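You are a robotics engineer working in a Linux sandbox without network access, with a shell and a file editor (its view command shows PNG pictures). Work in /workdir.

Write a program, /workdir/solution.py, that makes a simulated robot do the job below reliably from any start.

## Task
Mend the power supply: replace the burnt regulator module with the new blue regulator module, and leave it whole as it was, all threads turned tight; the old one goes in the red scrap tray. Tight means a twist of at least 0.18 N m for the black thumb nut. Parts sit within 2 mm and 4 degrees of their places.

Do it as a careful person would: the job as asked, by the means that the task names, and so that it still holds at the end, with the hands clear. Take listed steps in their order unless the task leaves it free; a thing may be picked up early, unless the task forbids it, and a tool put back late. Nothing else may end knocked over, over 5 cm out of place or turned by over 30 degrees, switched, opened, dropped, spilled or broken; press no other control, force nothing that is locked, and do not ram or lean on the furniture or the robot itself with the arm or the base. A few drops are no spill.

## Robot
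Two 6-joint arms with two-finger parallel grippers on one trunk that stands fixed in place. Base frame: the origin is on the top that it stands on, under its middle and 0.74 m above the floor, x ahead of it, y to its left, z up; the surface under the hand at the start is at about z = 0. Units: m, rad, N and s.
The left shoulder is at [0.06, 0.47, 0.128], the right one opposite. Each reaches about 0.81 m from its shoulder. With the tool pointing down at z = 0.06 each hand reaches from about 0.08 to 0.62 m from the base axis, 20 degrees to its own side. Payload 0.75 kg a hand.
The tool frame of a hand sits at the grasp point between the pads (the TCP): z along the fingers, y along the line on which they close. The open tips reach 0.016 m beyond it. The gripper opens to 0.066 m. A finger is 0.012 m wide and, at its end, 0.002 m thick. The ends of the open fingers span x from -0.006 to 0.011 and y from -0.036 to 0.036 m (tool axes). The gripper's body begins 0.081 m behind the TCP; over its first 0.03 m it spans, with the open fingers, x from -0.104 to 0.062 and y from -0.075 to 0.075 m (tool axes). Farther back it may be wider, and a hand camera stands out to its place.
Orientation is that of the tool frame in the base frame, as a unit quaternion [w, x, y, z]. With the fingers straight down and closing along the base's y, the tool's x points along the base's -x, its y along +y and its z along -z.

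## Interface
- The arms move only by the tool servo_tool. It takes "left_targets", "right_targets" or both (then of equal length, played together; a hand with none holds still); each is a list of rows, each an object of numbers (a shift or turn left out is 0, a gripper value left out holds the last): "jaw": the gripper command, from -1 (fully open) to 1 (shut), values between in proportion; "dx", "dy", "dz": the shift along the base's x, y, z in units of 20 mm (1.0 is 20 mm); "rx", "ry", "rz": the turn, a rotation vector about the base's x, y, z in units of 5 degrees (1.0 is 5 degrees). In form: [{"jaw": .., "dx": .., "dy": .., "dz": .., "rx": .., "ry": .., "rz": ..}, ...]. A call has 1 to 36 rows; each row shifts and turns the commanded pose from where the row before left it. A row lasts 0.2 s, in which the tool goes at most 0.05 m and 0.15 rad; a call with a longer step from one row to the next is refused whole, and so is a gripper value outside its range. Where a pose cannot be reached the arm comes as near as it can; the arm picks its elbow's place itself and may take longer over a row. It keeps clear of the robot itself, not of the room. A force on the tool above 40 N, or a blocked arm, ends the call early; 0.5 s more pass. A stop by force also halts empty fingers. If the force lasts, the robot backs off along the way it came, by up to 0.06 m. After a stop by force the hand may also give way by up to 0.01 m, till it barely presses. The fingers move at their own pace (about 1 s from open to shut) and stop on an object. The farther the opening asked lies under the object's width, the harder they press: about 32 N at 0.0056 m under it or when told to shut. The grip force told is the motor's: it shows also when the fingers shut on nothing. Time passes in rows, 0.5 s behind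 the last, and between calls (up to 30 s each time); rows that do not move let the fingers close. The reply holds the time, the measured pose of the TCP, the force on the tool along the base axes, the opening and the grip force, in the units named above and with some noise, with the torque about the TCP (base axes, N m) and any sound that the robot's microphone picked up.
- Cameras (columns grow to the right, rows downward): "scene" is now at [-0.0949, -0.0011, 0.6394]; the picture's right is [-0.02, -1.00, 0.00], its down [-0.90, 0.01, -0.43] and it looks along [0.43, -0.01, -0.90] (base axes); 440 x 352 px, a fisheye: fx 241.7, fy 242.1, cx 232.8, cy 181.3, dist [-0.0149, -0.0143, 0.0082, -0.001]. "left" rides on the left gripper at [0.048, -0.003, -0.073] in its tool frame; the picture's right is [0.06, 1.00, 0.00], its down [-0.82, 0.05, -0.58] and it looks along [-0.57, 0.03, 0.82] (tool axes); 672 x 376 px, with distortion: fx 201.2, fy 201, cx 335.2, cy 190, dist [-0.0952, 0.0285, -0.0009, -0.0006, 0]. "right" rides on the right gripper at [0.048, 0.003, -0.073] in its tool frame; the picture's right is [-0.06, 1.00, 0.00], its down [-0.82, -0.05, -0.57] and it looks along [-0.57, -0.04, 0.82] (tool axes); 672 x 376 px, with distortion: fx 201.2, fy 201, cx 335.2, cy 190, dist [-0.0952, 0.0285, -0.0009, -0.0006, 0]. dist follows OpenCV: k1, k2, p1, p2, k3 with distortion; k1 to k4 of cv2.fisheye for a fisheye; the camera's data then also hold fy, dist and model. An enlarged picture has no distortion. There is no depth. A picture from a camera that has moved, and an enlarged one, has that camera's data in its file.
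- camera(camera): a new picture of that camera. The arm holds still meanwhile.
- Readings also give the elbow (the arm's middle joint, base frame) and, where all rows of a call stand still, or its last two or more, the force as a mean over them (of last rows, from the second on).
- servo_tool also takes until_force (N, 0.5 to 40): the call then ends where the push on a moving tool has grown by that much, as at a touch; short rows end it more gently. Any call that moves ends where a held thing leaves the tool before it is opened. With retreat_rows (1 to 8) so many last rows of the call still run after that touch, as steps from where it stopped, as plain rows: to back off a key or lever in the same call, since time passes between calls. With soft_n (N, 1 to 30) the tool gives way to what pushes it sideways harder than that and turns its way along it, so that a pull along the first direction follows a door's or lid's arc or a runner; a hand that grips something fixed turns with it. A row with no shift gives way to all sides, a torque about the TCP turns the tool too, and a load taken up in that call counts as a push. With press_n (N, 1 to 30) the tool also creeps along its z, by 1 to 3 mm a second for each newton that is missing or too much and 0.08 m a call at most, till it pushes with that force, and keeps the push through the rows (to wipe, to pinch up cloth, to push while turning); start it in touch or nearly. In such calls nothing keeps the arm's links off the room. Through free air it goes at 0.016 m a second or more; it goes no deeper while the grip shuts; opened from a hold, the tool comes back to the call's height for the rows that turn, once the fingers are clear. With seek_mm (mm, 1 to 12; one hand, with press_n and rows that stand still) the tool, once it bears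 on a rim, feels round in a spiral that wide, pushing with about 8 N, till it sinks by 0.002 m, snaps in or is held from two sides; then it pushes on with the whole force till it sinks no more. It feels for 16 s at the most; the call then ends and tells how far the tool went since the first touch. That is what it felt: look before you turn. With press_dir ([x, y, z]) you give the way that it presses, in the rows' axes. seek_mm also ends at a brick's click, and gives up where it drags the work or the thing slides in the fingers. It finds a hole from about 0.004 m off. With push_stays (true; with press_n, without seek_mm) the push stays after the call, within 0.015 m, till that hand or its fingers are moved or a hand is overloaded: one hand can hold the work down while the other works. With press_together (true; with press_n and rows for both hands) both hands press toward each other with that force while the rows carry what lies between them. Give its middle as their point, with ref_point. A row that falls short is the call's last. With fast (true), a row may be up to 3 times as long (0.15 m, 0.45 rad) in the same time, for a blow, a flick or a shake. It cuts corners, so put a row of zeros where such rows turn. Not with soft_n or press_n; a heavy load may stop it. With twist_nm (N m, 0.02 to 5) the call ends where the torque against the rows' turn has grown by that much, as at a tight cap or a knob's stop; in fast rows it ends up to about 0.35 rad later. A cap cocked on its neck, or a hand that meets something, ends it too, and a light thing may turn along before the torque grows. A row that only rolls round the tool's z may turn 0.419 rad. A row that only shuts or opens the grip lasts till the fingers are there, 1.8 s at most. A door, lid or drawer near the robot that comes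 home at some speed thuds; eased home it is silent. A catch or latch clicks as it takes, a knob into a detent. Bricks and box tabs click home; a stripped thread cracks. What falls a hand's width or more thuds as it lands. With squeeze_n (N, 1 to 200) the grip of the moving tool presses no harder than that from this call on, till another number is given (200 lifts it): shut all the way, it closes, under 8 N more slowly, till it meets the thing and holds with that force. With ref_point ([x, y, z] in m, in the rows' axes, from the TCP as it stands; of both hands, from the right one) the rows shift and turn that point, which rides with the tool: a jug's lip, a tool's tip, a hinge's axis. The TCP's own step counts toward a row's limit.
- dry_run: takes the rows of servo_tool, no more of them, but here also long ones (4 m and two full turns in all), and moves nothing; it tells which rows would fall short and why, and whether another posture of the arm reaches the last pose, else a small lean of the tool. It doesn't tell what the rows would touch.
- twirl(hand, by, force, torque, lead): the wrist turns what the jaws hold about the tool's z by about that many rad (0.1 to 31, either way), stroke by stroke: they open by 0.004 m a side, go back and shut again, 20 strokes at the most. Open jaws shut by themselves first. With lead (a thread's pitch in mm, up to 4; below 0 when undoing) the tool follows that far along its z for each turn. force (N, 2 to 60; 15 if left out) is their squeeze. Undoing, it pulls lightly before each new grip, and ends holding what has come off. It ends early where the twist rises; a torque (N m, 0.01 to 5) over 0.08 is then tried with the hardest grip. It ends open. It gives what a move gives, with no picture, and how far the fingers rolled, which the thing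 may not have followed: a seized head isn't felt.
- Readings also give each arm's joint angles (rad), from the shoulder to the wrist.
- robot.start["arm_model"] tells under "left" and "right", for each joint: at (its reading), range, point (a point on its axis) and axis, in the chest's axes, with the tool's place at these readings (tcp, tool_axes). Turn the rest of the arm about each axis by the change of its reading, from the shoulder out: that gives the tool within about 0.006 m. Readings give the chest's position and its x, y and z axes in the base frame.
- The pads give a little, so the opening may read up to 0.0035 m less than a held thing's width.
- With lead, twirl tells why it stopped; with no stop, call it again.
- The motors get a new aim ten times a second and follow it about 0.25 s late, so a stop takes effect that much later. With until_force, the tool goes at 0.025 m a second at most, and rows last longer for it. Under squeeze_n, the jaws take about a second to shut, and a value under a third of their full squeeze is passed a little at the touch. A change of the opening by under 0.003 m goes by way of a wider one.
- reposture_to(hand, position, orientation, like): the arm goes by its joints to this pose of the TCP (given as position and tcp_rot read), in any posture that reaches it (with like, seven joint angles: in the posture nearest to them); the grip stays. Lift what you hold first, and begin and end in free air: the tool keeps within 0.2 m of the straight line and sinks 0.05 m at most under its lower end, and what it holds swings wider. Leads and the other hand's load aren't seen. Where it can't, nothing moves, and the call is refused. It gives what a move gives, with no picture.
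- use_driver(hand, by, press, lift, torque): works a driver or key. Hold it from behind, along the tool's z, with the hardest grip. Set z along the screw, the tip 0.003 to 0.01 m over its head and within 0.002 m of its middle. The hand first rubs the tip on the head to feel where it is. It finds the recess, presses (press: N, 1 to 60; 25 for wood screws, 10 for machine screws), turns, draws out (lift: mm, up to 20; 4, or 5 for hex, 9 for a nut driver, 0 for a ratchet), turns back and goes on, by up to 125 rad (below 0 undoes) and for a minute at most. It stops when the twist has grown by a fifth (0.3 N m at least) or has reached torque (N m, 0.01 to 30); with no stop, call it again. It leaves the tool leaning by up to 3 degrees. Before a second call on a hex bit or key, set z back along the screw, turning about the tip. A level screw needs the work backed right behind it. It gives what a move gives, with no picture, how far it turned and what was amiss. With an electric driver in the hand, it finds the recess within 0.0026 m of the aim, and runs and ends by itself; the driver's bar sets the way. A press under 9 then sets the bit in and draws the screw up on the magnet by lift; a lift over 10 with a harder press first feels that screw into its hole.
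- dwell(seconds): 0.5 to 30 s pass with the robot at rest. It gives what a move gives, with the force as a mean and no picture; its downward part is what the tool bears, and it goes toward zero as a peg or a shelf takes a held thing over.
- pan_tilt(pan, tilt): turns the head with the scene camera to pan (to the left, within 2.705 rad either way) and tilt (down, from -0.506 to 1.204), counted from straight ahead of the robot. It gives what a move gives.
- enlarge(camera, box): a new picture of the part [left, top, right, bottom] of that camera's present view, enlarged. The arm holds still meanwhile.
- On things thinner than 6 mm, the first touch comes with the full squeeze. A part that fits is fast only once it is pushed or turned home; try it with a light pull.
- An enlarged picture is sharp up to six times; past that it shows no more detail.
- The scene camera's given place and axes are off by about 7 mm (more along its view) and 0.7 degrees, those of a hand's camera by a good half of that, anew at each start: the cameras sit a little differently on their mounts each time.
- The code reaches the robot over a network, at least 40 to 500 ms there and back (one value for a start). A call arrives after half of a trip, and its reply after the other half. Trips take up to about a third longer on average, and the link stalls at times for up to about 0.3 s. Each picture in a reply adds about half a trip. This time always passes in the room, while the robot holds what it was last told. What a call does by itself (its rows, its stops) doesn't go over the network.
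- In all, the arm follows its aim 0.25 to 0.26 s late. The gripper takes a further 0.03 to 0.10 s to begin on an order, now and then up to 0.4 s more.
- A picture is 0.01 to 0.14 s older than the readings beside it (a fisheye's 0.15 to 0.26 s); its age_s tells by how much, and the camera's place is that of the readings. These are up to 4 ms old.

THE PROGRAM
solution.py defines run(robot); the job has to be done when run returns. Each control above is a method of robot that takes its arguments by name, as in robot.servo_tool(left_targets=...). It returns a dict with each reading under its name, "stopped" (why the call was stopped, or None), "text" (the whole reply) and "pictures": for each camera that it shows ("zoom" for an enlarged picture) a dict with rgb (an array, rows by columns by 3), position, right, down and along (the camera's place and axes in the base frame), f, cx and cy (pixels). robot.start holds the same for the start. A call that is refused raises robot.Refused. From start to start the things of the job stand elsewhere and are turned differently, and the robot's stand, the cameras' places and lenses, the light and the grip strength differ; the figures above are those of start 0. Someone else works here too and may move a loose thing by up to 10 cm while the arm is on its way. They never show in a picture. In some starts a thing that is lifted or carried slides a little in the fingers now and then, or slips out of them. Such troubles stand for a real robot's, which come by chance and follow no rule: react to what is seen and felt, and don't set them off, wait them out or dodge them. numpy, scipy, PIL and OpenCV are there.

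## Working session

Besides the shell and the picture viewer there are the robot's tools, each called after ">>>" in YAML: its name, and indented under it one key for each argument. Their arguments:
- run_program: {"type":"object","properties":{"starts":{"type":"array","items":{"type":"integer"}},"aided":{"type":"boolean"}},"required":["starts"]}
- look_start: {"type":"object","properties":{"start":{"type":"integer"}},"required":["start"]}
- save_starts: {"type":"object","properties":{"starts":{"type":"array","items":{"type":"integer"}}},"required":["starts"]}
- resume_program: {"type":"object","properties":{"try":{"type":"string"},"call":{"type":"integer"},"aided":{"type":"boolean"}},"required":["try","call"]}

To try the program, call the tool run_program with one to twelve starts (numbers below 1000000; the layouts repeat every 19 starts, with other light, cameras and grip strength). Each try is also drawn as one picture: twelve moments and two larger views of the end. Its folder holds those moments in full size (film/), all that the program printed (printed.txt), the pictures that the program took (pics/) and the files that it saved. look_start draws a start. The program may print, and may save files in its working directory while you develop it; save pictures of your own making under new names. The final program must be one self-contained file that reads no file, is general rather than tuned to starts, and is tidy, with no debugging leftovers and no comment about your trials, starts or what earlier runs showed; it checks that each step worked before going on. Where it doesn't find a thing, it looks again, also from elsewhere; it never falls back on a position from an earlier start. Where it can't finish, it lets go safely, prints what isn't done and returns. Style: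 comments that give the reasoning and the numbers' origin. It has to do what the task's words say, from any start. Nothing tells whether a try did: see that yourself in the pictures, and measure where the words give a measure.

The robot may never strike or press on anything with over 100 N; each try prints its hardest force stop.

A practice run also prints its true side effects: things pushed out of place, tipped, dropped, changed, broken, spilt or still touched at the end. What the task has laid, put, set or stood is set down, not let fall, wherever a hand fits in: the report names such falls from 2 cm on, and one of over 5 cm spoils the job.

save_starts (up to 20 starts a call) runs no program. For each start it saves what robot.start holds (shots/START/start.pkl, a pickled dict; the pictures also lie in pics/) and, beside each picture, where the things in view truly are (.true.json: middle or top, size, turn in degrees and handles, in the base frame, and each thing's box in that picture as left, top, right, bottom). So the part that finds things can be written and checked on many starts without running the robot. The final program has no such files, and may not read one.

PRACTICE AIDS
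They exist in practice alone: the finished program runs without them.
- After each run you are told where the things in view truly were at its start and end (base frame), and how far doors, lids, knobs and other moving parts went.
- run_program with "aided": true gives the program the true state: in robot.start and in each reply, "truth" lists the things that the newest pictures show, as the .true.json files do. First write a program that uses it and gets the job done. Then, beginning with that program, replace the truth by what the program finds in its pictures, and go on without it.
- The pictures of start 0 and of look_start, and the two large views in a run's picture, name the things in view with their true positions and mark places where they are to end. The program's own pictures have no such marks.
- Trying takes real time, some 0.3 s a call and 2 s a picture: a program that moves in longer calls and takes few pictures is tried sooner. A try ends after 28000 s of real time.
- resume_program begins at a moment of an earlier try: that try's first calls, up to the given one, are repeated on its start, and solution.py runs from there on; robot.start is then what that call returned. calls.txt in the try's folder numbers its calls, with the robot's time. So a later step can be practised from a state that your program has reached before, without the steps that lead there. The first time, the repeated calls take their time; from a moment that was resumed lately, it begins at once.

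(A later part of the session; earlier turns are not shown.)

```bash
cd /workdir && cat src/c_parts.py
```

```text
# ---------------------------------------------------------------- the parts
# All sizes (mm) and colours were measured in the hand camera's pictures.

BLACK, WHITE, STEEL, BRASS = (43, 42, 42), (175, 178, 178), (143, 147, 149), (190, 150, 65)
BEIGE, RED, GREEN, BLUE = (195, 195, 180), (150, 55, 55), (50, 105, 75), (25, 70, 130)

# The supply's frame lies on the table under its middle, x along its length, towards the socket.
COVER_TOP = 73 * MM
STUDS = (shift(58 * MM), shift(-58 * MM))
STUD_TOP = 84 * MM
SEAT = shift(27 * MM, 0, 18 * MM)  # a module's frame when it is plugged in
SOCKET_TOP = 25 * MM
CHASSIS = Solid(
    box(-78, 78, -53, 53, 0, 6, STEEL), box(-74, 74, -49, 49, 6, 12.5, (150, 118, 76)),
    box(-46.3, 0.2, -1.4, 43.3, 12.5, 53.8, (81, 83, 83)), box(-46.5, 0.4, 12.3, 29.6, 50, 54, WHITE),
    box(-33, -11, -6.2, -1.4, 19, 44, (150, 120, 40)), box(-5.6, 5.6, -39.6, -28.4, 12.5, 20, BLACK),
    rod(-26, -29, 12.3, 12.5, 49.7, (45, 55, 95)), rod(-26, -29, 9.6, 49, 49.9, WHITE),
    box(2, 46, -5, 5, 12.5, 25, WHITE), box(10, 44, 7, 14, 12.5, 33, (75, 115, 175)),
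    *[rod(x, 0, 5.7, 12.5, 70, BRASS, 6) for x in (-58, 58)],
    *[rod(x, 0, 3, 70, 83.5, STEEL, 10) for x in (-58, 58)])
COVER = Solid(box(-78, 78, -53, 53, 8, 73, BEIGE), box(-22, 22, -7, 7, 73, 97, BLACK))
VENT_CENTRES = [(8 * MM * i, y) for i in range(-6, 7) for y in (-32 * MM, 32 * MM)]
VENTS = np.vstack([outline(rectangle(x - 2 * MM, x + 2 * MM, y - 10 * MM, y + 10 * MM, COVER_TOP), DARKER, 4 * MM)
                   for x, y in VENT_CENTRES])
NUT_HEIGHT = 12 * MM
NUT = Solid(rod(0, 0, 12.3, 0, 12, BLACK, 24), rod(0, 0, 3.3, 11, 12.05, (12, 12, 12), 16), spacing=1.1 * MM)
TRAY_FLOOR = 4 * MM
TRAY = Solid(box(-47, 47, -39, 39, 0, 4, (130, 50, 50)), box(-50, -47, -42, 42, 0, 28, RED),
             box(47, 50, -42, 42, 0, 28, RED), box(-47, 47, -42, -39, 0, 28, RED), box(-47, 47, 39, 42, 0, 28, RED))


def module_solid(board, capacitor, sink):
    """A regulator module: z up from the end of its tab, x across it, y towards the heat sink."""
    return Solid(box(-15, 9, -0.8, 0.8, 0, 8, (150, 130, 70)), box(-19, 19, -0.8, 0.8, 8, 46, board),
                 box(-15, 15, -5.1, -0.8, 28, 44, (50, 48, 48)), box(-17, 17, 0.8, 3.3, 15, 46, sink),
                 *[rod(x, 19, 4, -5.1, -0.8, capacitor, 12, axis=1) for x in (-10, 0, 10)],
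                 *[box(x - 0.7, x + 0.7, 3.3, 15.3, 15, 46, sink) for x in np.linspace(-16.2, 16.2, 7)],
                 spacing=1.5 * MM)


NEW_MODULE = module_solid(GREEN, (200, 160, 55), BLUE)
OLD_MODULE = module_solid((58, 54, 42), BLACK, BLACK)
# Which way is down when a module lies still. On its side it leans on the board's edge and a fin.
FACE_UP, FACE_DOWN, ON_SIDE, ON_OTHER_SIDE, ON_HEAD = (0, 1, 0), (0, -1, 0), (14.5, 2.1, 0), (-14.5, 2.1, 0), (0, 0, 1)
MODULE_DOWNS = (FACE_UP, FACE_DOWN, ON_SIDE, ON_OTHER_SIDE, ON_HEAD)
UPRIGHT = (0, 0, -1)
STRESS = np.float32([1, 1, 2])  # greenness varies about half as much as the other tints do


class Thing:
    """A part of the job, the ways it can lie, and where it was last known to be."""

    def __init__(self, name, solid, downs=(UPRIGHT,), symmetry=1):
        self.name, self.solid, self.symmetry = name, solid, symmetry
        self.rests = [self.resting(down) for down in downs]
        self.radius = norm(solid.corners - solid.middle).max()
        self.pose = None
        self.front = np.zeros(3)  # its x axis when last seen, to tell alike ends apart
        self.mount = None  # its pose on the chassis, while it is part of the supply

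    def resting(self, down):
        """The thing's pose when it lies over the origin with a direction of its own pointing down."""
        pose = frame(axes=Rotation.align_vectors([UPRIGHT], [down])[0].as_matrix())
        x, y, _ = place(pose, self.solid.middle)
        return shift(-x, -y, -place(pose, self.solid.corners)[:, 2].min()) @ pose

    def lies(self, down):
        """Whether it lies with a direction of its own pointing down."""
        return self.pose[2, :3] @ unit(np.array(down)) < -np.cos(20 * DEG)

    def likeness(self, view, pose, others):
        """How well its drawing agrees with a picture, from 1 down."""
        pixels = view.project(place(pose, self.solid.corners))
        pixels = np.dstack(np.meshgrid(*np.linspace(pixels.min(0), pixels.max(0), 36).T)).reshape(-1, 2)
        pixels = pixels[view.shows(pixels)]
        seen = view.beside_mat()[tuple(pixels.astype(int).T[::-1])] * STRESS
        drawn = (tint(draw_on(view.eye, view.rays(pixels), [(self.solid, pose), *others])[1]) - tint(TABLE)) * STRESS
        return 2 * np.nansum(seen * drawn) / (np.nansum(seen ** 2 + drawn ** 2) + 1e-9)

    def matches(self, view, image, start, half, yaws, detail, count):
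        """Scored poses within half (m) of a pose, by matching drawings with a bird's-eye view."""
        cell, border, found = self.radius / detail, round(1.2 * detail), []
        size = 2 * border + 1
        centre = place(start, self.solid.middle)
        centre[2] = 0.8 * place(start, self.solid.corners)[:, 2].max()
        flat = view.flatten(frame(centre), (half + border * cell,) * 2, cell, image)
        spread = cv2.boxFilter((flat * flat).sum(2), -1, (size, size), normalize=False)[border:-border, border:-border]
        grid = np.moveaxis(np.indices((size, size))[::-1] - border, 0, 2).reshape(-1, 2) * cell
        rays = unit(np.insert(grid, 2, 0, 1) + centre - view.eye)
        for yaw in yaws * DEG:
            pose = frame(centre) @ spin(z=yaw) @ frame(-centre) @ start
            drawing = tint(self.solid.cast(pose, view.eye, rays)[1]) - tint(TABLE)
            drawing = cv2.GaussianBlur(drawing.reshape(size, size, 3) * STRESS, (0, 0), 0.6)
            # Like a correlation, but a match in contrast counts too.
            scores = 2 * cv2.matchTemplate(flat, drawing, cv2.TM_CCORR) / (spread + (drawing ** 2).sum())
            for _ in range(count):
                _, score, _, at = cv2.minMaxLoc(scores)
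                found.append((score, shift(*(np.array(at) - len(scores) // 2) * cell) @ pose))
                cv2.circle(scores, at, detail, -1, -1)
        return found

    def guesses(self, view, centre, half, count=3):
        """The likeliest poses within half (m) of a point, however the thing lies."""
        image, yaws = np.nan_to_num(view.beside_mat()) * STRESS, np.arange(0, 359 / self.symmetry, 12)
        found = [match for rest in self.rests
                 for match in self.matches(view, image, shift(*centre[:2]) @ rest, half, yaws, 14, count)]
        best = []
        for score, pose in sorted(found, key=lambda match: -match[0]):
            middle = place(pose, self.solid.middle)
            if len(best) < count and all(norm(middle - place(other, self.solid.middle)) > self.radius for _, other in best):
                best.append((score, pose))
        return best

    def polish(self, view, guess):
        """A guess made good to about a millimetre, from where the edges can be fitted."""
        image = np.nan_to_num(view.beside_mat()) * STRESS
        return max(self.matches(view, image, guess, 6 * MM, np.arange(-8, 9, 2), 40, 1), key=lambda match: match[0])[1]


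def cover_edges(view, pose):
    return VENTS[~behind_fingers(view, place(pose, VENTS[:, :3]))]


def find_cover(view, guess):
    """The cover's pose by its two rows of vents, from a guess within 3 cm and 12 degrees."""
    pattern = np.zeros((91, 117), np.float32)
    for x, y in np.round(np.array(VENT_CENTRES) / MM).astype(int):
        pattern[35 + y:56 + y, 56 + x:61 + x] = 1
    best, image = (-1, None), np.where(finger_mask(view), 0, tone(view.rgb).mean(2))
    for yaw in np.arange(-12, 13, 3) * DEG:
        plane = guess @ spin(z=yaw) @ shift(z=COVER_TOP)
        grey = view.flatten(plane, (0.1, 0.085), MM, image)
        dents = cv2.morphologyEx(grey, cv2.MORPH_BLACKHAT, np.ones((1, 9), np.uint8))
        dents = np.where(dents < 0.7, np.minimum(dents, 0.2), 0).astype(np.float32)
        _, score, _, (x, y) = cv2.minMaxLoc(cv2.matchTemplate(dents, pattern, cv2.TM_CCOEFF_NORMED))
        if score > best[0]:
            best = (score, plane @ shift((x - 42) * MM, (y - 40) * MM, -COVER_TOP))

    def fit_from(starts, *reaches):
        fits = [Fit([view], start, cover_edges, np.array(reaches) * MM) for start in starts]
        return max(fits, key=lambda fit: 2 * fit.matched - fit.expected)

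    fit = fit_from((best[1], guess), 3, 2, 1)
    for span in (5, 1):  # the pattern repeats, so try its neighbours too
        fit = fit_from([fit.pose @ shift(k * 8 * MM) for k in range(-span, span + 1)], 1, 0.5)
    return fit if fit.share > 0.85 and fit.matched > 100 else None
```

```bash
cd /workdir && cat src/d_arm.py src/e_bench.py
```

```text
# ---------------------------------------------------------------- the arm

FULL_OPENING = 66 * MM
# Friction lets each joint rest anywhere in a band round its command: the measured half widths (rad).
BAND = np.array([2, 15, 6, 2, 3, 2]) * 1e-3
SAG = np.array([0, 0.045, 0.03, 0, 0, 0])
STILL = {"dx": 0.0}


class Arm:
    """One arm and its camera. Poses are true ones: the joints' zero errors are allowed for."""

    def __init__(self, robot, side):
        start = robot.start
        self.robot, self.side = robot, side
        self.chain = Chain(start["arm_model"][side], frame(start["chest position"], square(start["chest axes"])))
        self.lens = start["pictures"][side]
        self.zero = np.zeros(6)
        self.note(start)
        self.told_mount = self.mount = inverse(self.chain.pose(self.reading)) @ camera_pose(self.lens)
        self.bias = np.zeros(6)
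        self.forget_command()
        self.sightings = []

    def note(self, reply):
        """Take in a reply. The tool's pose is read more finely than the joints are."""
        self.reply = reply
        w, x, y, z = reply[self.side + "_tcp_rot"]
        pose = frame(reply[self.side + "_position"], Rotation.from_quat([x, y, z, w]).as_matrix())
        coarse = np.array(reply[self.side + "_joint angles"])[Chain.MOVING]
        fine = self.chain.solve(pose, coarse)
        self.reading = coarse if fine is None else fine
        self.opening = reply[self.side + "_gripper_width"]
        self.grip_force = reply[self.side + "_grasp_force"]
        self.force = np.array(reply[self.side + "_wrist_force"])
        self.torque = np.array(reply[self.side + "_wrist_torque"])
        return reply

    @property
    def joints(self):
        return self.reading + self.zero

    @property
    def pose(self):
        return self.chain.pose(self.joints)

    def posture(self, pose, margin=0.04):
        """Elbow-up joint angles for a pose, or None if it is out of comfortable reach."""
        out = pose[:3, 3] - 0.2 * pose[:3, 2] - self.chain.points[1]
        if norm(out) > 0.598:  # the wrist, 0.2 m behind the TCP, gets 0.606 m from the shoulder
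            return None
        waist = np.arctan2(out[1], out[0]) * self.chain.axes[0, 2]
        seed = np.array([waist, 0.2, 1.3, 0, 1.6, 0])
        seed[5] = turn_vector(inverse(self.chain.pose(seed)) @ pose)[2] * self.roll_sign
        joints = self.chain.solve(pose, seed)
        if joints is not None and joints[4] < 0:  # the same pose with the wrist bent the usual way
            joints = self.chain.solve(pose, joints * (1, 1, 1, 1, -1, 1) + (0, 0, 0, np.pi, 0, np.pi))
        if joints is None:
            return None
        joints = (joints + np.pi) % (2 * np.pi) - np.pi
        reading = joints - self.zero
        inside = ((reading > self.chain.low + margin) & (reading < self.chain.high - margin)).all()
        # Bent farther, the wrist would bring the gripper's bracket or its rail against the forearm.
        bent = 0.3 < joints[4] < (2.1 if abs(joints[5]) < 1.7 else 1.83)
        return joints if inside and bent else None

    # ---- moving

    def rows(self, commands):
        """servo_tool's rows for a series of joint commands."""
        rows, last = [], self.chain.pose(self.command)
        for self.command in commands:
            pose = self.chain.pose(self.command)
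            step = gap(last, pose)
            count = int(max(norm(step[:3]) / 0.048, norm(step[3:]) / 0.145)) + 1
            values = np.r_[step[:3] / 0.02, step[3:] / (5 * DEG)] / count
            rows += [dict(zip(("dx", "dy", "dz", "rx", "ry", "rz"), map(float, values))) for _ in range(count)]
            last = pose
        return rows

    def play(self, rows, **options):
        """Run rows; returns why they were stopped, or None."""
        for first in range(0, len(rows), 36):
            reply = self.note(self.robot.servo_tool(**{self.side + "_targets": rows[first:first + 36]}, **options))
            if reply["stopped"]:
                self.forget_command()
                return reply["stopped"]
        return None

    def forget_command(self):
        """After a stop the command lies about where the arm is."""
        self.command, self.way, self.anchored = self.reading, np.zeros(6), False

    def anchor(self):
        """Rows are steps from the last command; this move on the spot makes that command known."""
        self.command, self.way = self.reading + self.sag(self.joints) + self.bias, np.zeros(6)
        pose = self.chain.pose(self.command)
        x, y, z, w = Rotation.from_matrix(pose[:3, :3]).as_quat().tolist()
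        like = np.insert(self.command, 2, 0).tolist()
        self.note(self.robot.reposture_to(hand=self.side, position=pose[:3, 3].tolist(), orientation=[w, x, y, z], like=like))
        self.anchored = True

    def sag(self, joints):
        """What the commands need to carry the arm's own weight."""
        _, points, ways = self.chain.links(joints)
        return SAG * np.cross(ways, points[4] - points)[:, 2]

    def commands(self, path):
        """Commands that lead each joint by its sag and friction, so that it follows a joint path."""
        commands, turned_at = [], self.joints
        for joints in path:
            moving = np.abs(joints - turned_at) > 2e-3
            self.way = np.where(moving, np.sign(joints - turned_at), self.way)
            turned_at = np.where(moving, joints, turned_at)
            commands.append(joints - self.zero + self.sag(joints) + self.bias + self.way * BAND)
        return commands

    def follow(self, path, free=True, **options):
        """Follow a joint path. In free air, what the arm falls short by is allowed for from then on."""
        before = self.joints
        stopped = self.play(self.rows(self.commands(path)) + [STILL], **options)
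        if free and not stopped:
            self.bias += 0.7 * (path[-1] - self.joints) * ((np.abs(self.joints - before) > 3e-3) | (BAND < 0.01))
        return stopped

    def line(self, goal, stride=0.02, start=None):
        """The joint path of a straight move, in strides of that length (m) for each row."""
        joints = self.joints if start is None else start
        origin = self.chain.pose(joints)
        step = gap(origin, goal)
        count = int(max(norm(step[:3]) / stride, norm(step[3:]) / min(0.12, 8 * stride))) + 1
        path = []
        for k in range(1, count + 1):
            joints = self.chain.solve(between(origin, goal, k / count), joints)
            if joints is None:
                raise Trouble("a pose on the way is out of reach")
            path.append(joints)
        return path

    def swing(self, goal, start=None):
        """The joint path to a posture, straight in the joints and eased at both ends."""
        start = self.joints if start is None else start
        step = gap(self.chain.pose(start), self.chain.pose(goal))
        count = int(1.3 * max(norm(step[:3]) / 0.04, norm(step[3:]) / 0.14, np.abs(goal - start).max() / 0.14)) + 2
        parts = np.arange(1, count + 1) / count
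        parts = 0.5 * parts + 0.25 * (1 - np.cos(np.pi * parts))
        return [start + part * (goal - start) for part in parts]

    def move(self, goal, stride=0.02, **options):
        return self.follow(self.line(goal, stride), **options)

    def trim(self, goal, way=(0, 0, -1), within=0.3 * MM, tries=14):
        """Nudge the tool sideways onto the line through a pose near by. Returns what is left (m).

        The shoulder, whose friction is by far the greatest, stays where it is. Its command
        twitches inside its band, for the robot ignores steps under 1.5 mm.
        """
        way = unit(np.array(way, float))
        weights = np.zeros((6, 6))
        weights[:3, :3], weights[3:, 3:] = np.eye(3) - 0.85 * np.outer(way, way), 0.04 * np.eye(3)
        for attempt in range(tries + 1):
            pose, jacobian = self.chain.jacobian(self.joints)
            error = gap(pose, goal)
            error[:3] -= way * (error[:3] @ way)
            if attempt == tries or norm(error[:3]) < within * (1 + attempt / tries) and norm(error[3:]) < 0.7 * DEG:
                return norm(error[:3])
            step = np.insert(np.linalg.lstsq(weights @ np.delete(jacobian, 1, 1), weights @ error)[0], 1, 0)
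            turning = np.where(np.abs(step) > 7e-4, np.sign(step), self.way)
            command = self.command + 0.6 * step + 0.5 * (turning - self.way) * BAND
            self.bias += 0.3 * step
            self.way = turning
            twitch = np.array([0, -0.009 * (self.way[1] or 1), 0, 0, 0, 0])
            if self.play(self.rows([command + twitch, command]) + [STILL]):
                raise Trouble("the hand was stopped")

    def relax(self):
        """Rows that put the shoulder's command in the middle of its band, so that it does not creep."""
        rows = self.rows([self.command - self.way * BAND * (0, 1, 0, 0, 0, 0)])
        self.way = self.way * (1, 0, 1, 1, 1, 1)
        return rows

    def roll_rows(self, angle, stride=0.4):
        """Rows that turn the last joint alone, by an angle about the tool's z."""
        pose = self.chain.pose(self.command)
        count = int(abs(angle) / stride) + 1
        step = pose[:3, 2] * angle / count / (5 * DEG)
        self.command = self.command + np.r_[np.zeros(5), angle * self.roll_sign]
        self.way = np.r_[self.way[:5], np.sign(angle * self.roll_sign)]
        return [dict(zip(("rx", "ry", "rz"), map(float, step))) for _ in range(count)]

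    @property
    def roll_sign(self):
        return np.sign(self.chain.axes[5] @ self.chain.tool[:3, 2])

    def jaws(self, opening, **options):
        self.play([{"jaw": float(np.clip(1 - 2 * opening / FULL_OPENING, -1, 1))}], **options)
        return self.opening

    # ---- seeing

    def look(self, points=None, margin=0.01):
        """An enlarged picture that takes in some points and a margin (m) round them."""
        lens = self.lens
        size = np.array(lens["rgb"].shape[1::-1])
        low, high = np.zeros(2), size
        if points is not None:
            local = place(inverse(self.pose @ self.mount), points)
            local[:, 2] = np.maximum(local[:, 2], np.maximum(0.5 * norm(local[:, :2]), 0.01))
            matrix = np.array([[lens["f"], 0, lens["cx"]], [0, lens["fy"], lens["cy"]], [0, 0, 1]])
            pixels = cv2.projectPoints(local, np.zeros(3), np.zeros(3), matrix, np.array(lens["dist"], float))[0][:, 0]
            pad = margin * lens["f"] / local[:, 2].mean()
            half = np.maximum(np.ptp(pixels, axis=0) / 2 + pad, size / 12)  # sharp up to six times
            half = np.minimum(half, size / 2)
            middle = np.clip((pixels.min(0) + pixels.max(0)) / 2, half, size - half)
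            low, high = middle - half, middle + half
        picture = self.robot.enlarge(camera=self.side, box=[int(v) for v in (*low, *high)])["pictures"]["zoom"]
        reading = self.chain.solve(camera_pose(picture) @ inverse(self.told_mount), self.reading)
        if reading is not None:
            self.reading = reading
        return View(picture, self.pose @ self.mount, self.pose, self.reading, self.opening)

    # ---- calibrating

    def sight_fingers(self):
        """Find the camera's true place on the hand from the two fingertips."""
        edges = finger_edges(self.opening)
        view = self.look(place(self.pose, edges[:, :3]), 8 * MM)

        def fit_from(guess):
            return Fit([view], guess, lambda *_: edges, np.array([4, 2.5, 1.5, 0.6, 0.3]) * MM,
                       (5 * MM,) * 3 + (0.2 * DEG,) * 3)

        starts = itertools.product((0, -4, 4, -8, 8, -12, 12), (0, -4, 4, -8, 8), (0, -6, 6))
        best = max((fit_from(view.tool @ shift(*np.array(start) * MM)) for start in starts), key=lambda fit: fit.share)
        best = fit_from(best.pose)
        if best.share > 0.85:
            self.sight(best, None)
        return best.share > 0.85

    def sight(self, fit, name):
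        """Keep a fit of a thing that stands on the table (or of the fingers) for calibrate."""
        spread = np.linalg.inv(fit.stiffness + np.eye(6)) + np.diag(np.square([0.15 * MM] * 3 + [0.08 * DEG] * 3))
        view = fit.views[0]
        self.sightings.append((name, view.joints, inverse(view.pose) @ fit.pose,
                               np.linalg.cholesky(np.linalg.inv(spread)).T))

    def calibrate(self):
        """Solve for the joints' zeros and the camera's mount; returns the poses of the things seen."""
        starts = {name: self.chain.pose(joints + self.zero) @ self.mount @ seen
                  for name, joints, seen, _ in self.sightings if name}
        names = list(starts)

        def misses(x):
            mount = self.told_mount @ nudge(x[6:12])
            things = dict(zip(names, x[12:].reshape(-1, 3)))
            # Expected errors, from the robot's description: 2 degrees a joint, 4 mm and 0.4 degrees at the camera.
            result = [x[:6] / (2 * DEG), x[6:9] / (4 * MM), x[9:12] / (0.4 * DEG)]
            for name, joints, seen, weight in self.sightings:
                model = inverse(self.chain.pose(joints + x[:6])) @ standing(*things[name]) if name else np.eye(4)
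                miss = inverse(mount @ seen) @ model
                result.append(weight @ np.r_[miss[:3, 3], turn_vector(miss)])
            return np.concatenate(result)

        error = inverse(self.told_mount) @ self.mount
        x = np.r_[self.zero, error[:3, 3], turn_vector(error),
                  np.ravel([(*starts[n][:2, 3], heading(starts[n])) for n in names])]
        x = least_squares(misses, x, x_scale=0.01, max_nfev=8).x
        solution = least_squares(misses, x, x_scale=0.01, loss="cauchy", f_scale=3, max_nfev=8)
        x = solution.x
        self.zero, self.mount = x[:6], self.told_mount @ nudge(x[6:12])
        self.misfit = solution.fun[12:].reshape(-1, 6)
        return {name: standing(*values) for name, values in zip(names, x[12:].reshape(-1, 3))}



# ---------------------------------------------------------------- the bench

def bare_mat(view, doubt):
    """The pixels that show bare mat, at least doubt (an angle) away from anything else."""
    brightness, blueness, greenness = np.moveaxis(view.beside_mat(), 2, 0)
    # Shadows keep the mat's hue within these bounds, and darken it by up to a half.
    mat = (np.abs(blueness) < 0.12) & (np.abs(greenness) < 0.04) & (brightness > -0.9)
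    mat = cv2.morphologyEx(mat.astype(np.uint8), cv2.MORPH_OPEN, np.ones((5, 5), np.uint8))
    size = 2 * round(doubt * view.f) + 1
    return cv2.erode(mat, cv2.getStructuringElement(cv2.MORPH_ELLIPSE, (size, size))) > 0


class Bench:
    """How high the things on the bench may reach, cell by cell.

    Wherever a camera sees bare mat, all the air along its ray is free. What no ray has
    cleared counts as solid.
    """

    CELL = 4 * MM
    CORNER = np.array([-0.2, -0.28, 0])
    SHAPE = (220, 215, 75)

    def __init__(self, views):
        cells = np.moveaxis(np.indices(self.SHAPE[:2]), 0, 2) * self.CELL + self.CORNER[:2]
        heights = np.full(self.SHAPE[:2], np.inf)
        masks = [bare_mat(view, (0.9 if view.tool is None else 0.3) * DEG) for view in views]
        for level in np.arange(0, 0.1, self.CELL):
            for view, mask in zip(views, masks):
                rest = np.nonzero(np.isinf(heights))
                pixels = view.project(np.insert(cells[rest], 2, level, 1))
                column, row = np.clip(pixels, 0, np.array(mask.shape[::-1]) - 1).round().astype(int).T
                heights[rest] = np.where(mask[row, column] & view.shows(pixels), level, np.inf)
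        # The cards in their rack stand 0.09 m high; only the leaflets, which lean back at about
        # 60 degrees, rise above that.
        inland = cv2.distanceTransform((heights > 0).astype(np.uint8), cv2.DIST_L2, 5) * self.CELL
        heights = np.minimum(heights, np.clip(1.9 * inland, 0.09, 0.27))
        self.heights = cv2.morphologyEx(heights.astype(np.float32), cv2.MORPH_CLOSE, np.ones((2, 2), np.uint8))
        self.heights[norm(cells) < 0.04] = 1  # the head's mast

    def footprint(self, points, margin=0.0):
        mask = np.zeros(self.SHAPE[:2], np.uint8)
        cells = ((points - self.CORNER)[:, 1::-1] / self.CELL).round().astype(np.int32)
        cv2.fillConvexPoly(mask, cv2.convexHull(cells), 1)
        return cv2.dilate(mask, np.ones((2 * round(margin / self.CELL) + 1,) * 2, np.uint8)) > 0

    def forget(self, thing):
        """Take a thing that has been recognised off the map: its own shape is known better."""
        self.heights[self.footprint(place(thing.pose, thing.solid.corners), 8 * MM)] = 0


class Space:
    """The distance (up to 4 cm) from any point to the bench's map and some things on it."""

    def __init__(self, bench, things):
        heights = bench.heights.copy()
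        for thing in things:
            for bottom, top, _ in thing.solid.parts:
                corners = place(thing.pose, np.vstack([bottom, top]))
                heights = np.maximum(heights, bench.footprint(corners) * corners[:, 2].max())
        level = np.array([cv2.distanceTransform((heights <= (k + 0.25) * Bench.CELL).astype(np.uint8), cv2.DIST_L2, 5)
                          for k in range(Bench.SHAPE[2])])
        self.level = level[0] * Bench.CELL
        level = np.minimum(level, 10) ** 2
        self.field = level.copy()
        for k in range(1, 10):
            np.minimum(self.field[k:], level[:-k] + k * k, out=self.field[k:])

    @staticmethod
    def cells(points):
        return np.clip(((points - Bench.CORNER) / Bench.CELL).round().astype(int), 0, np.array(Bench.SHAPE) - 1).T

    def clearance(self, points):
        x, y, z = self.cells(points)
        return np.sqrt(self.field[z, x, y].min()) * Bench.CELL

    def room(self, points):
        """The distance on the mat from each point to the nearest thing."""
        x, y, _ = self.cells(points)
        return self.level[x, y]


def block(low, high, spacing=13 * MM):
    """Points on the surface of a box."""
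    axes = [np.linspace(a, b, int((b - a) / spacing) + 2) for a, b in zip(low, high)]
    points = np.array(list(itertools.product(*axes)))
    return points[(np.isclose(points, low) | np.isclose(points, high)).any(1)]


# The gripper's body in the tool frame: rail, camera, bracket and motor (mm).
HAND_BODY = np.vstack([block(np.array(low) * MM, np.array(high) * MM) for low, high in (
    ((-28, -75, -98), (28, 75, -62)), ((28, -12, -90), (62, 12, -62)),
    ((-104, -25, -135), (-25, 25, -84)), ((-35, -35, -235), (35, 35, -95)))])


def hand_points(opening):
    fingers = [finger_corners(opening, side).reshape(3, 4, 3) for side in (-1, 1)]
    along = [np.linspace(finger[k], finger[k + 1], 6).reshape(-1, 3) for finger in fingers for k in (0, 1)]
    return np.vstack([HAND_BODY, *along])
```

```bash
cd /workdir && cat src/f_hand.py
```

```text
# ---------------------------------------------------------------- finding, taking and setting down

# The middle of the pads' contact, in the tool frame: the fingertips lie 3.5 mm off the tool's axis.
PAD = np.array([3.5, 0, 10]) * MM
SLACK = 14 * MM  # how much wider than a thing the fingers open for it
BACK = 35 * MM  # from this far back the camera sees a thing between the fingers
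# The arm stays within the width of its own foot, since a wall may stand beside that.
ELBOW_LIMIT, HAND_LIMIT = 0.495, 0.535


class Grip:
    """A way to hold a thing: the tool's pose in the thing's frame, and the width between the pads."""

    def __init__(self, point, closing, pointing, width, squeeze=200, pad=PAD):
        closing, pointing = unit(np.array(closing, float)), unit(np.array(pointing, float))
        self.pose = frame(np.array(point) * MM, np.c_[np.cross(closing, pointing), closing, pointing]) @ shift(*-pad)
        self.width, self.squeeze, self.opening = width * MM, squeeze, width * MM + SLACK


class Worker:
    """The left arm at the bench: it finds things, moves clear of them, takes them and sets them down."""

    def __init__(self, robot, things):
        self.robot, self.things = robot, things
        self.arm = Arm(robot, "left")
        self.shoulder = self.arm.chain.points[1]
        self.middle = standing(0.3, 0.2, self.outward(np.array([0.3, 0.2])), 0.22) @ DOWN
        self.head_lens = robot.start["pictures"]["scene"]
        self.bench, self.head, self.views = None, None, []
        self.held = self.grip = self.in_hand = None

    # ---- moving clear of things

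    def space(self, *leaving):
        return Space(self.bench, [thing for thing in self.things
                                  if thing.pose is not None and thing not in (*leaving, self.held)])

    def outward(self, point):
        """The direction from the shoulder to a point, as an angle."""
        return np.arctan2(*(point[:2] - self.shoulder[:2])[::-1])

    def upright(self, point, roll=0.0):
        """The tool pointing down at a point, its last joint turned by an angle about the tool's z."""
        return frame(point) @ spin(z=self.outward(point)) @ DOWN @ spin(z=roll + self.arm.zero[5] * self.arm.roll_sign)

    def clearance(self, space, joints, points):
        """How far some points of the tool frame, and the forearm, keep from everything."""
        pose, links, _ = self.arm.chain.links(joints)
        points = np.vstack([place(pose, points), np.linspace(links[2], links[4], 8) - (0, 0, 0.04)])
        if links[2, 1] > ELBOW_LIMIT or points[:, 1].max() > HAND_LIMIT:
            return -1.0
        # The mat's height is known well, so 3 mm above it are as good as 8 mm beside a thing.
        return min(space.clearance(points), points[:, 2].min() + 5 * MM)

    def room_for(self, space, pose, opening, back=BACK):
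        """The hand's clearance at a pose and on the way in along its fingers; below 0 if out of reach."""
        points, least = hand_points(opening), np.inf
        if space.clearance(place(pose, points)) == 0:
            return 0.0
        for distance in (0, back):
            joints = self.arm.posture(pose @ shift(z=-distance))
            least = min(least, -1.0 if joints is None else self.clearance(space, joints, points))
            if least <= 0:
                break
        return least

    def raised(self, pose, height):
        """The posture above a pose, drawn in or out a little where the arm's reach needs it."""
        way = self.outward(pose[:3, 3])
        for slide in (0, -0.03, 0.03, -0.06, 0.06, -0.1, 0.1, 0.15):
            above = shift(slide * np.cos(way), slide * np.sin(way), max(0, height - pose[2, 3])) @ pose
            joints = self.arm.posture(above)
            if joints is not None and self.arm.chain.links(joints)[1][2, 1] < ELBOW_LIMIT:
                return above
        raise Trouble("no posture above a pose")

    def travel(self, goal):
        """Go to a pose in free air by the lowest clear way: up, across and down."""
        arm, space = self.arm, self.space()
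        points = hand_points(arm.opening)
        if self.held:
            corners = self.held.solid.corners
            points = np.vstack([points, place(self.in_hand, block(corners.min(0), corners.max(0)))])
        if arm.posture(goal) is None:
            raise Trouble("a pose is out of reach")
        ends = [self.clearance(space, joints, points) for joints in (arm.joints, arm.posture(goal))]
        ways = []
        for via, height in itertools.product(([], [arm.posture(self.middle)]), (0, 0.06, 0.09, 0.12, 0.15, 0.18, 0.21, 0.25)):
            try:
                up = arm.line(self.raised(arm.pose, height))
                across = up[-1:]
                for joints in (*via, arm.posture(self.raised(goal, height))):
                    across += arm.swing(joints, across[-1])
                down = arm.line(goal, start=across[-1])
            except Trouble:
                continue
            # Swings are quick and loose, so they need more room than the straight moves at the ends.
            needs = (min(0.01, ends[0] - 2 * MM), 0.022, min(0.01, ends[1] - 2 * MM))
            spare = min(self.clearance(space, joints, points) - need
                        for path, need in zip((up, across, down), needs) for joints in path)
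            ways.append((spare, up + across + down))
            if spare >= 0:
                break
        spare, path = max(ways, key=lambda way: way[0], default=(-1, None))
        log('travel', height, len(via), len(path or ()), round(spare / MM))  #D
        if spare < -0.01:
            raise Trouble("no clear way for the hand")
        self.go(path)

    def swing_to(self, goal):
        """Swing to a pose high above the things, for which no map is needed; False if out of reach."""
        joints = self.arm.posture(goal)
        if joints is None or self.arm.chain.links(joints)[1][2, 1] > ELBOW_LIMIT:
            return False
        self.go(self.arm.swing(joints))
        self.arm.play([STILL])
        return True

    def go(self, path, **options):
        stopped = self.arm.follow(path, **options)
        self.check_hold()
        if stopped:
            raise Trouble(f"the hand was stopped: {stopped}")

    def move(self, goal, stride=0.01, **options):
        self.go(self.arm.line(goal, stride), **options)

    def line_up(self, goal, way, distance, within=0.4 * MM):
        """Stop a distance (m) short of a pose, exactly on the line that leads to it along a direction."""
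        before = shift(*-distance * np.array(way)) @ goal
        self.move(before, 0.006)
        self.arm.trim(before, way, within)
        self.check_hold()

    # ---- finding

    def head_view(self, points=None):
        """A picture from the head: of the bench's left half, or enlarged round some points."""
        box = [80, 20, 380, 320]
        if points is not None:
            pixels = self.head.project(points) - self.head.centre
            radius = norm(pixels)[:, None]  # the lens is close to an equidistant fisheye
            lens = self.head_lens
            pixels = pixels / radius * lens["f"] * np.arctan(radius / self.head.f) + (lens["cx"], lens["cy"])
            size = lens["rgb"].shape[1::-1]
            box = [int(v) for v in (*np.maximum(pixels.min(0), 0), *np.minimum(pixels.max(0), size))]
        picture = self.robot.enlarge(camera="scene", box=box)["pictures"]["zoom"]
        return View(picture, camera_pose(picture))

    def open_wide(self):
        if not self.held and self.arm.opening < FULL_OPENING - 5 * MM:
            self.arm.jaws(FULL_OPENING)

    def survey(self):
        """Map the bench anew, from the head and from stations spread over the hand's reach."""
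        arm, views = self.arm, []
        if self.bench:
            self.travel(self.middle)
        self.open_wide()
        for x, y, lean, roll in ((0.3, 0.15, -0.25, 1.57), (0.26, 0, -0.25, 1.57), (0.12, 0.13, -0.25, 1.57),
                                 (0.12, 0.13, 0, 0), (0.26, 0, 0, 0), (0.38, 0.1, 0, 0), (0.38, 0.1, -0.5, 2.6),
                                 (0.36, 0.3, -0.5, 2.6), (0.36, 0.3, -0.25, 1.57), (0.34, 0.4, 0, 0)):
            station = standing(x, y, self.outward(np.array([x, y])), 0.22) @ spin(y=lean) @ DOWN @ spin(z=roll)
            if self.swing_to(station):
                views.append(arm.look())
        self.head = self.head_view()
        self.bench = Bench([self.head, *views])
        for thing in self.things:
            if thing.pose is not None and thing is not self.held:
                self.bench.forget(thing)
        self.views = views + [self.head_view(rectangle(x, x + 0.32, y, y + 0.32, 0))
                              for x in (-0.05, 0.2) for y in (-0.1, 0.17)]
        log('survey', len(views))  #D
        dump('survey', head=vd(self.head), views=[vd(v) for v in self.views], heights=self.bench.heights.copy())  #D

    def vantages(self, point, distance):
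        """Poses from which the camera has a clear look at a point, the nearest first."""
        arm, space, found = self.arm, self.space(), []
        points = hand_points(FULL_OPENING)
        # This ray runs through the middle of the part of the picture that the fingers leave free.
        sight = arm.mount[:3, 3] + np.outer((0, 0.65, 1), turn((0, -14 * DEG, 0))[:, 2] * distance)
        for lean, roll in itertools.product((0, -0.35, 0.35, -0.7, 0.6), np.arange(-3, 4) * 0.8):
            pose = spin(z=self.outward(point)) @ spin(y=lean) @ DOWN @ spin(z=roll)
            pose[:3, 3] = point - place(pose, sight[2])
            joints = arm.posture(pose)
            if joints is not None and self.clearance(space, joints, points) > 0.02 and space.clearance(place(pose, sight[:2])) > 0.01:
                found.append((np.abs(joints - arm.joints).max() + 3 * abs(lean), pose))
        poses = []
        for _, pose in sorted(found, key=lambda pair: pair[0]):
            if all(norm(gap(pose, other)[3:]) > 1 for other in poses):
                poses.append(pose)
        return poses

    def neighbours(self, thing, pose):
        return [(other.solid, other.pose) for other in self.things if other is not thing and other.pose is not None
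                and (other is self.held or norm(other.pose[:3, 3] - pose[:3, 3]) < other.radius + thing.radius + 0.02)]

    def look_at(self, thing, pose, margin=0.012):
        self.arm.play([STILL])
        view = self.arm.look(place(pose, thing.solid.corners), margin)
        self.check_hold()
        if self.held:
            self.held.pose = view.tool @ self.in_hand
        return view

    def measure(self, thing, view, guess, leeway=(0.02, 0.02, 0.5 * MM, 0.5 * DEG, 0.5 * DEG, 0.4), axes=np.eye(3)):
        """Fit a thing to a picture from a near guess; None unless the picture bears it out."""
        if thing.solid is COVER:
            fit = find_cover(view, guess)
            log('  fit cover', fit and (fit.matched, fit.expected, mmdeg(gap(guess, fit.pose))))  #D
            sketch(view, thing, fit.pose if fit else guess, [], VENTS)  #D
            return fit
        others = self.neighbours(thing, guess)
        fit = Fit([view], guess, lambda view, pose: thing.solid.edges(view, pose, others),
                  np.array([4, 2.5, 1.5, 0.8, 0.5]) * MM, leeway, axes)
        likeness = thing.likeness(view, fit.pose, others)
        log('  fit', thing.name, fit.matched, round(fit.share, 2), round(likeness, 2), mmdeg(gap(guess, fit.pose)))  #D
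        sketch(view, thing, fit.pose, others)  #D
        return fit if fit.matched > 25 and fit.share > 0.42 and fit.share + likeness > 1.2 else None

    def recognise(self, thing, view, guess):
        """The thing in a picture, at a guessed pose or within a few centimetres of it."""
        fits = [self.measure(thing, view, guess)]
        if not fits[0] or fits[0].share < 0.8:
            fits += [self.measure(thing, view, thing.polish(view, pose))
                     for _, pose in thing.guesses(view, place(guess, thing.solid.middle), 0.03, 1)]
        return max(filter(None, fits), key=lambda fit: fit.share, default=None)

    def candidates(self, thing):
        """Where the survey's pictures suggest that a thing lies, the likeliest first."""
        found = []
        for view in self.views:
            ray = view.rays(np.array(view.rgb.shape[1::-1]) * (0.5, 0.5 if view.tool is None else 0.3))
            found += thing.guesses(view, view.eye - ray * view.eye[2] / ray[2], 0.17, 2)
        taken = [place(other.pose, other.solid.middle) for other in self.things
                 if other is not thing and other.solid is thing.solid and other.pose is not None]
        for score, pose in sorted(found, key=lambda pair: -pair[0]):
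            middle = place(pose, thing.solid.middle)
            if score > 0.3 and all(norm(middle - other) > 1.5 * thing.radius for other in taken):
                log('candidate', thing.name, round(score, 2), middle / MM)  #D
                taken.append(middle)
                yield pose

    def inspect(self, thing, guess, looks):
        """Look at a place from up to so many sides, till the thing is recognised there."""
        for pose in self.vantages(place(guess, thing.solid.middle), 0.12 + 1.3 * thing.radius)[:looks]:
            self.travel(pose)
            self.open_wide()
            fit = self.recognise(thing, self.look_at(thing, guess, 0.02), guess)
            if fit:
                self.record(thing, fit.pose)
                return True
        return False

    def locate(self, thing):
        """Find a thing: where it last was, or else anywhere on the bench."""
        if thing.pose is not None and self.inspect(thing, thing.pose, 2):
            return
        for attempt in range(3):
            if thing.pose is not None or attempt or not self.views:
                print(f"looking for {thing.name} again")
                self.forget(thing)
                self.survey()
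            if any(self.inspect(thing, guess, 2) for guess in itertools.islice(self.candidates(thing), 4)):
                return
        raise Trouble(f"{thing.name} cannot be found")

    def with_parts(self, thing):
        """A thing and all that moves with it."""
        return [part for part in self.things if part.mount is not None] if thing.mount is not None else [thing]

    def forget(self, thing):
        for part in self.with_parts(thing):
            part.pose = None

    def record(self, thing, pose):
        """Note where a thing is."""
        if thing.symmetry == 2 and pose[:3, 0] @ thing.front < 0:
            pose = pose @ spin(z=np.pi)
        for part in self.with_parts(thing):
            part.pose = pose if part is thing else pose @ inverse(thing.mount) @ part.mount
            part.front = part.pose[:3, 0]
            self.bench.forget(part)
        check(self, thing)  #D

    def confirm(self, thing, within=6 * MM, margin=0.012):
        """Measure a thing anew from where the hand is now."""
        fit = self.measure(thing, self.look_at(thing, thing.pose, margin), thing.pose)
        if not fit or norm(gap(thing.pose, fit.pose)[:3]) > within:
            raise Trouble(f"{thing.name} is not where it was")
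        self.record(thing, fit.pose)

    # ---- taking and setting down

    def best_grip(self, thing, grips, pose=None, space=None):
        """The first of some grips that has ample room, or the roomiest that will do; None if none does."""
        pose, space = thing.pose if pose is None else pose, space or self.space(thing)
        best, most = None, 5 * MM
        for grip in grips:
            room = self.room_for(space, pose @ grip.pose, grip.opening)
            if room > most + (2 * MM if best else 0):
                best, most = grip, room
            if most > 0.012:
                break
        return best

    def reach_for(self, thing, grip, landmark=None):
        """Bring the open fingers round a thing, after a last look at it or at what it is mounted on."""
        self.arm.jaws(grip.opening)
        self.travel(thing.pose @ grip.pose @ shift(z=-BACK))
        self.confirm(landmark or thing)
        goal = thing.pose @ grip.pose
        self.line_up(goal, goal[:3, 2], 0.02)
        self.move(goal, 0.005, free=False)
        log('at', mmdeg(gap(goal, self.arm.pose)))  #D
        if norm(gap(goal, self.arm.pose)[:3]) > 5 * MM:
            raise Trouble(f"the fingers did not get round {thing.name}")

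    def grasp(self, thing, grip):
        arm = self.arm
        arm.play(arm.relax())
        arm.jaws(0, squeeze_n=grip.squeeze)
        log('grasp', thing.name, arm.opening, arm.grip_force)  #D
        if abs(arm.opening + MM - grip.width) > 3 * MM:  # the pads give by about a millimetre
            raise Trouble(f"the grip on {thing.name} failed")
        self.held, self.grip, self.in_hand = thing, grip, inverse(arm.pose) @ thing.pose
        self.empty_bias, self.views = arm.bias.copy(), []  # the survey's pictures are out of date now

    def take(self, thing, grip, height=0.025):
        self.reach_for(thing, grip)
        self.grasp(thing, grip)
        self.lift(height)

    def lift(self, height):
        self.held.mount = None
        self.move(shift(z=height) @ self.arm.pose, 0.005)

    def check_hold(self):
        """The fingers close on nothing when a thing has slipped out."""
        thing = self.held
        if thing and self.arm.opening < self.grip.width - 6 * MM:
            self.held, self.arm.bias = None, self.empty_bias
            if thing.mount is None:
                thing.pose = None
            raise Trouble(f"{thing.name} slipped out of the fingers")

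    def regard(self):
        """Measure how the held thing sits in the fingers now."""
        thing, arm = self.held, self.arm
        view = self.look_at(thing, arm.pose @ self.in_hand, 8 * MM)
        fit = self.measure(thing, view, thing.pose, (8 * MM, 2 * MM, 8 * MM, 3 * DEG, 10 * DEG, 3 * DEG), view.tool[:3, :3])
        if fit:
            thing.pose, self.in_hand = fit.pose, inverse(view.tool) @ fit.pose
            log('in hand', thing.name, six(self.in_hand @ self.grip.pose))  #D
            check(self, thing)  #D
        return fit

    def tool_for(self, pose):
        """The tool's pose that puts the held thing at a pose."""
        return pose @ inverse(self.in_hand)

    def set_down(self, pose):
        """Carry the held thing to a pose on the bench, press it lightly onto that and let go."""
        self.travel(shift(z=0.025) @ self.tool_for(pose))
        self.regard()
        goal = self.tool_for(pose)
        self.line_up(goal, UPRIGHT, 0.01, 0.8 * MM)
        self.move(shift(z=-2 * MM) @ goal, 0.003, free=False)
        log('down', mmdeg(gap(goal, self.arm.pose)), self.arm.force)  #D
        self.let_go(pose)

    def let_go(self, pose):
        arm, thing = self.arm, self.held
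        self.held, thing.front = None, pose[:3, 0]
        self.record(thing, pose)
        arm.jaws(self.grip.opening)
        arm.bias = self.empty_bias
        self.move(arm.pose @ shift(z=-BACK), 0.006)

    def spots(self, space, radius, near):
        """Places on the bare mat with a radius of room, the best first: roomy and near a point."""
        grid = np.array(list(itertools.product(np.arange(-0.04, 0.5, 0.02), np.arange(-0.1, 0.5, 0.02), [0])))
        room, reach = space.room(grid), norm(grid[:, :2] - self.shoulder[:2])
        cost = 0.3 * norm(grid[:, :2] - near[:2]) - np.minimum(room, radius + 0.05) + 0.5 * np.abs(reach - 0.38)
        return [grid[k] for k in np.argsort(cost) if room[k] > radius and 0.22 < reach[k] < 0.53]
```

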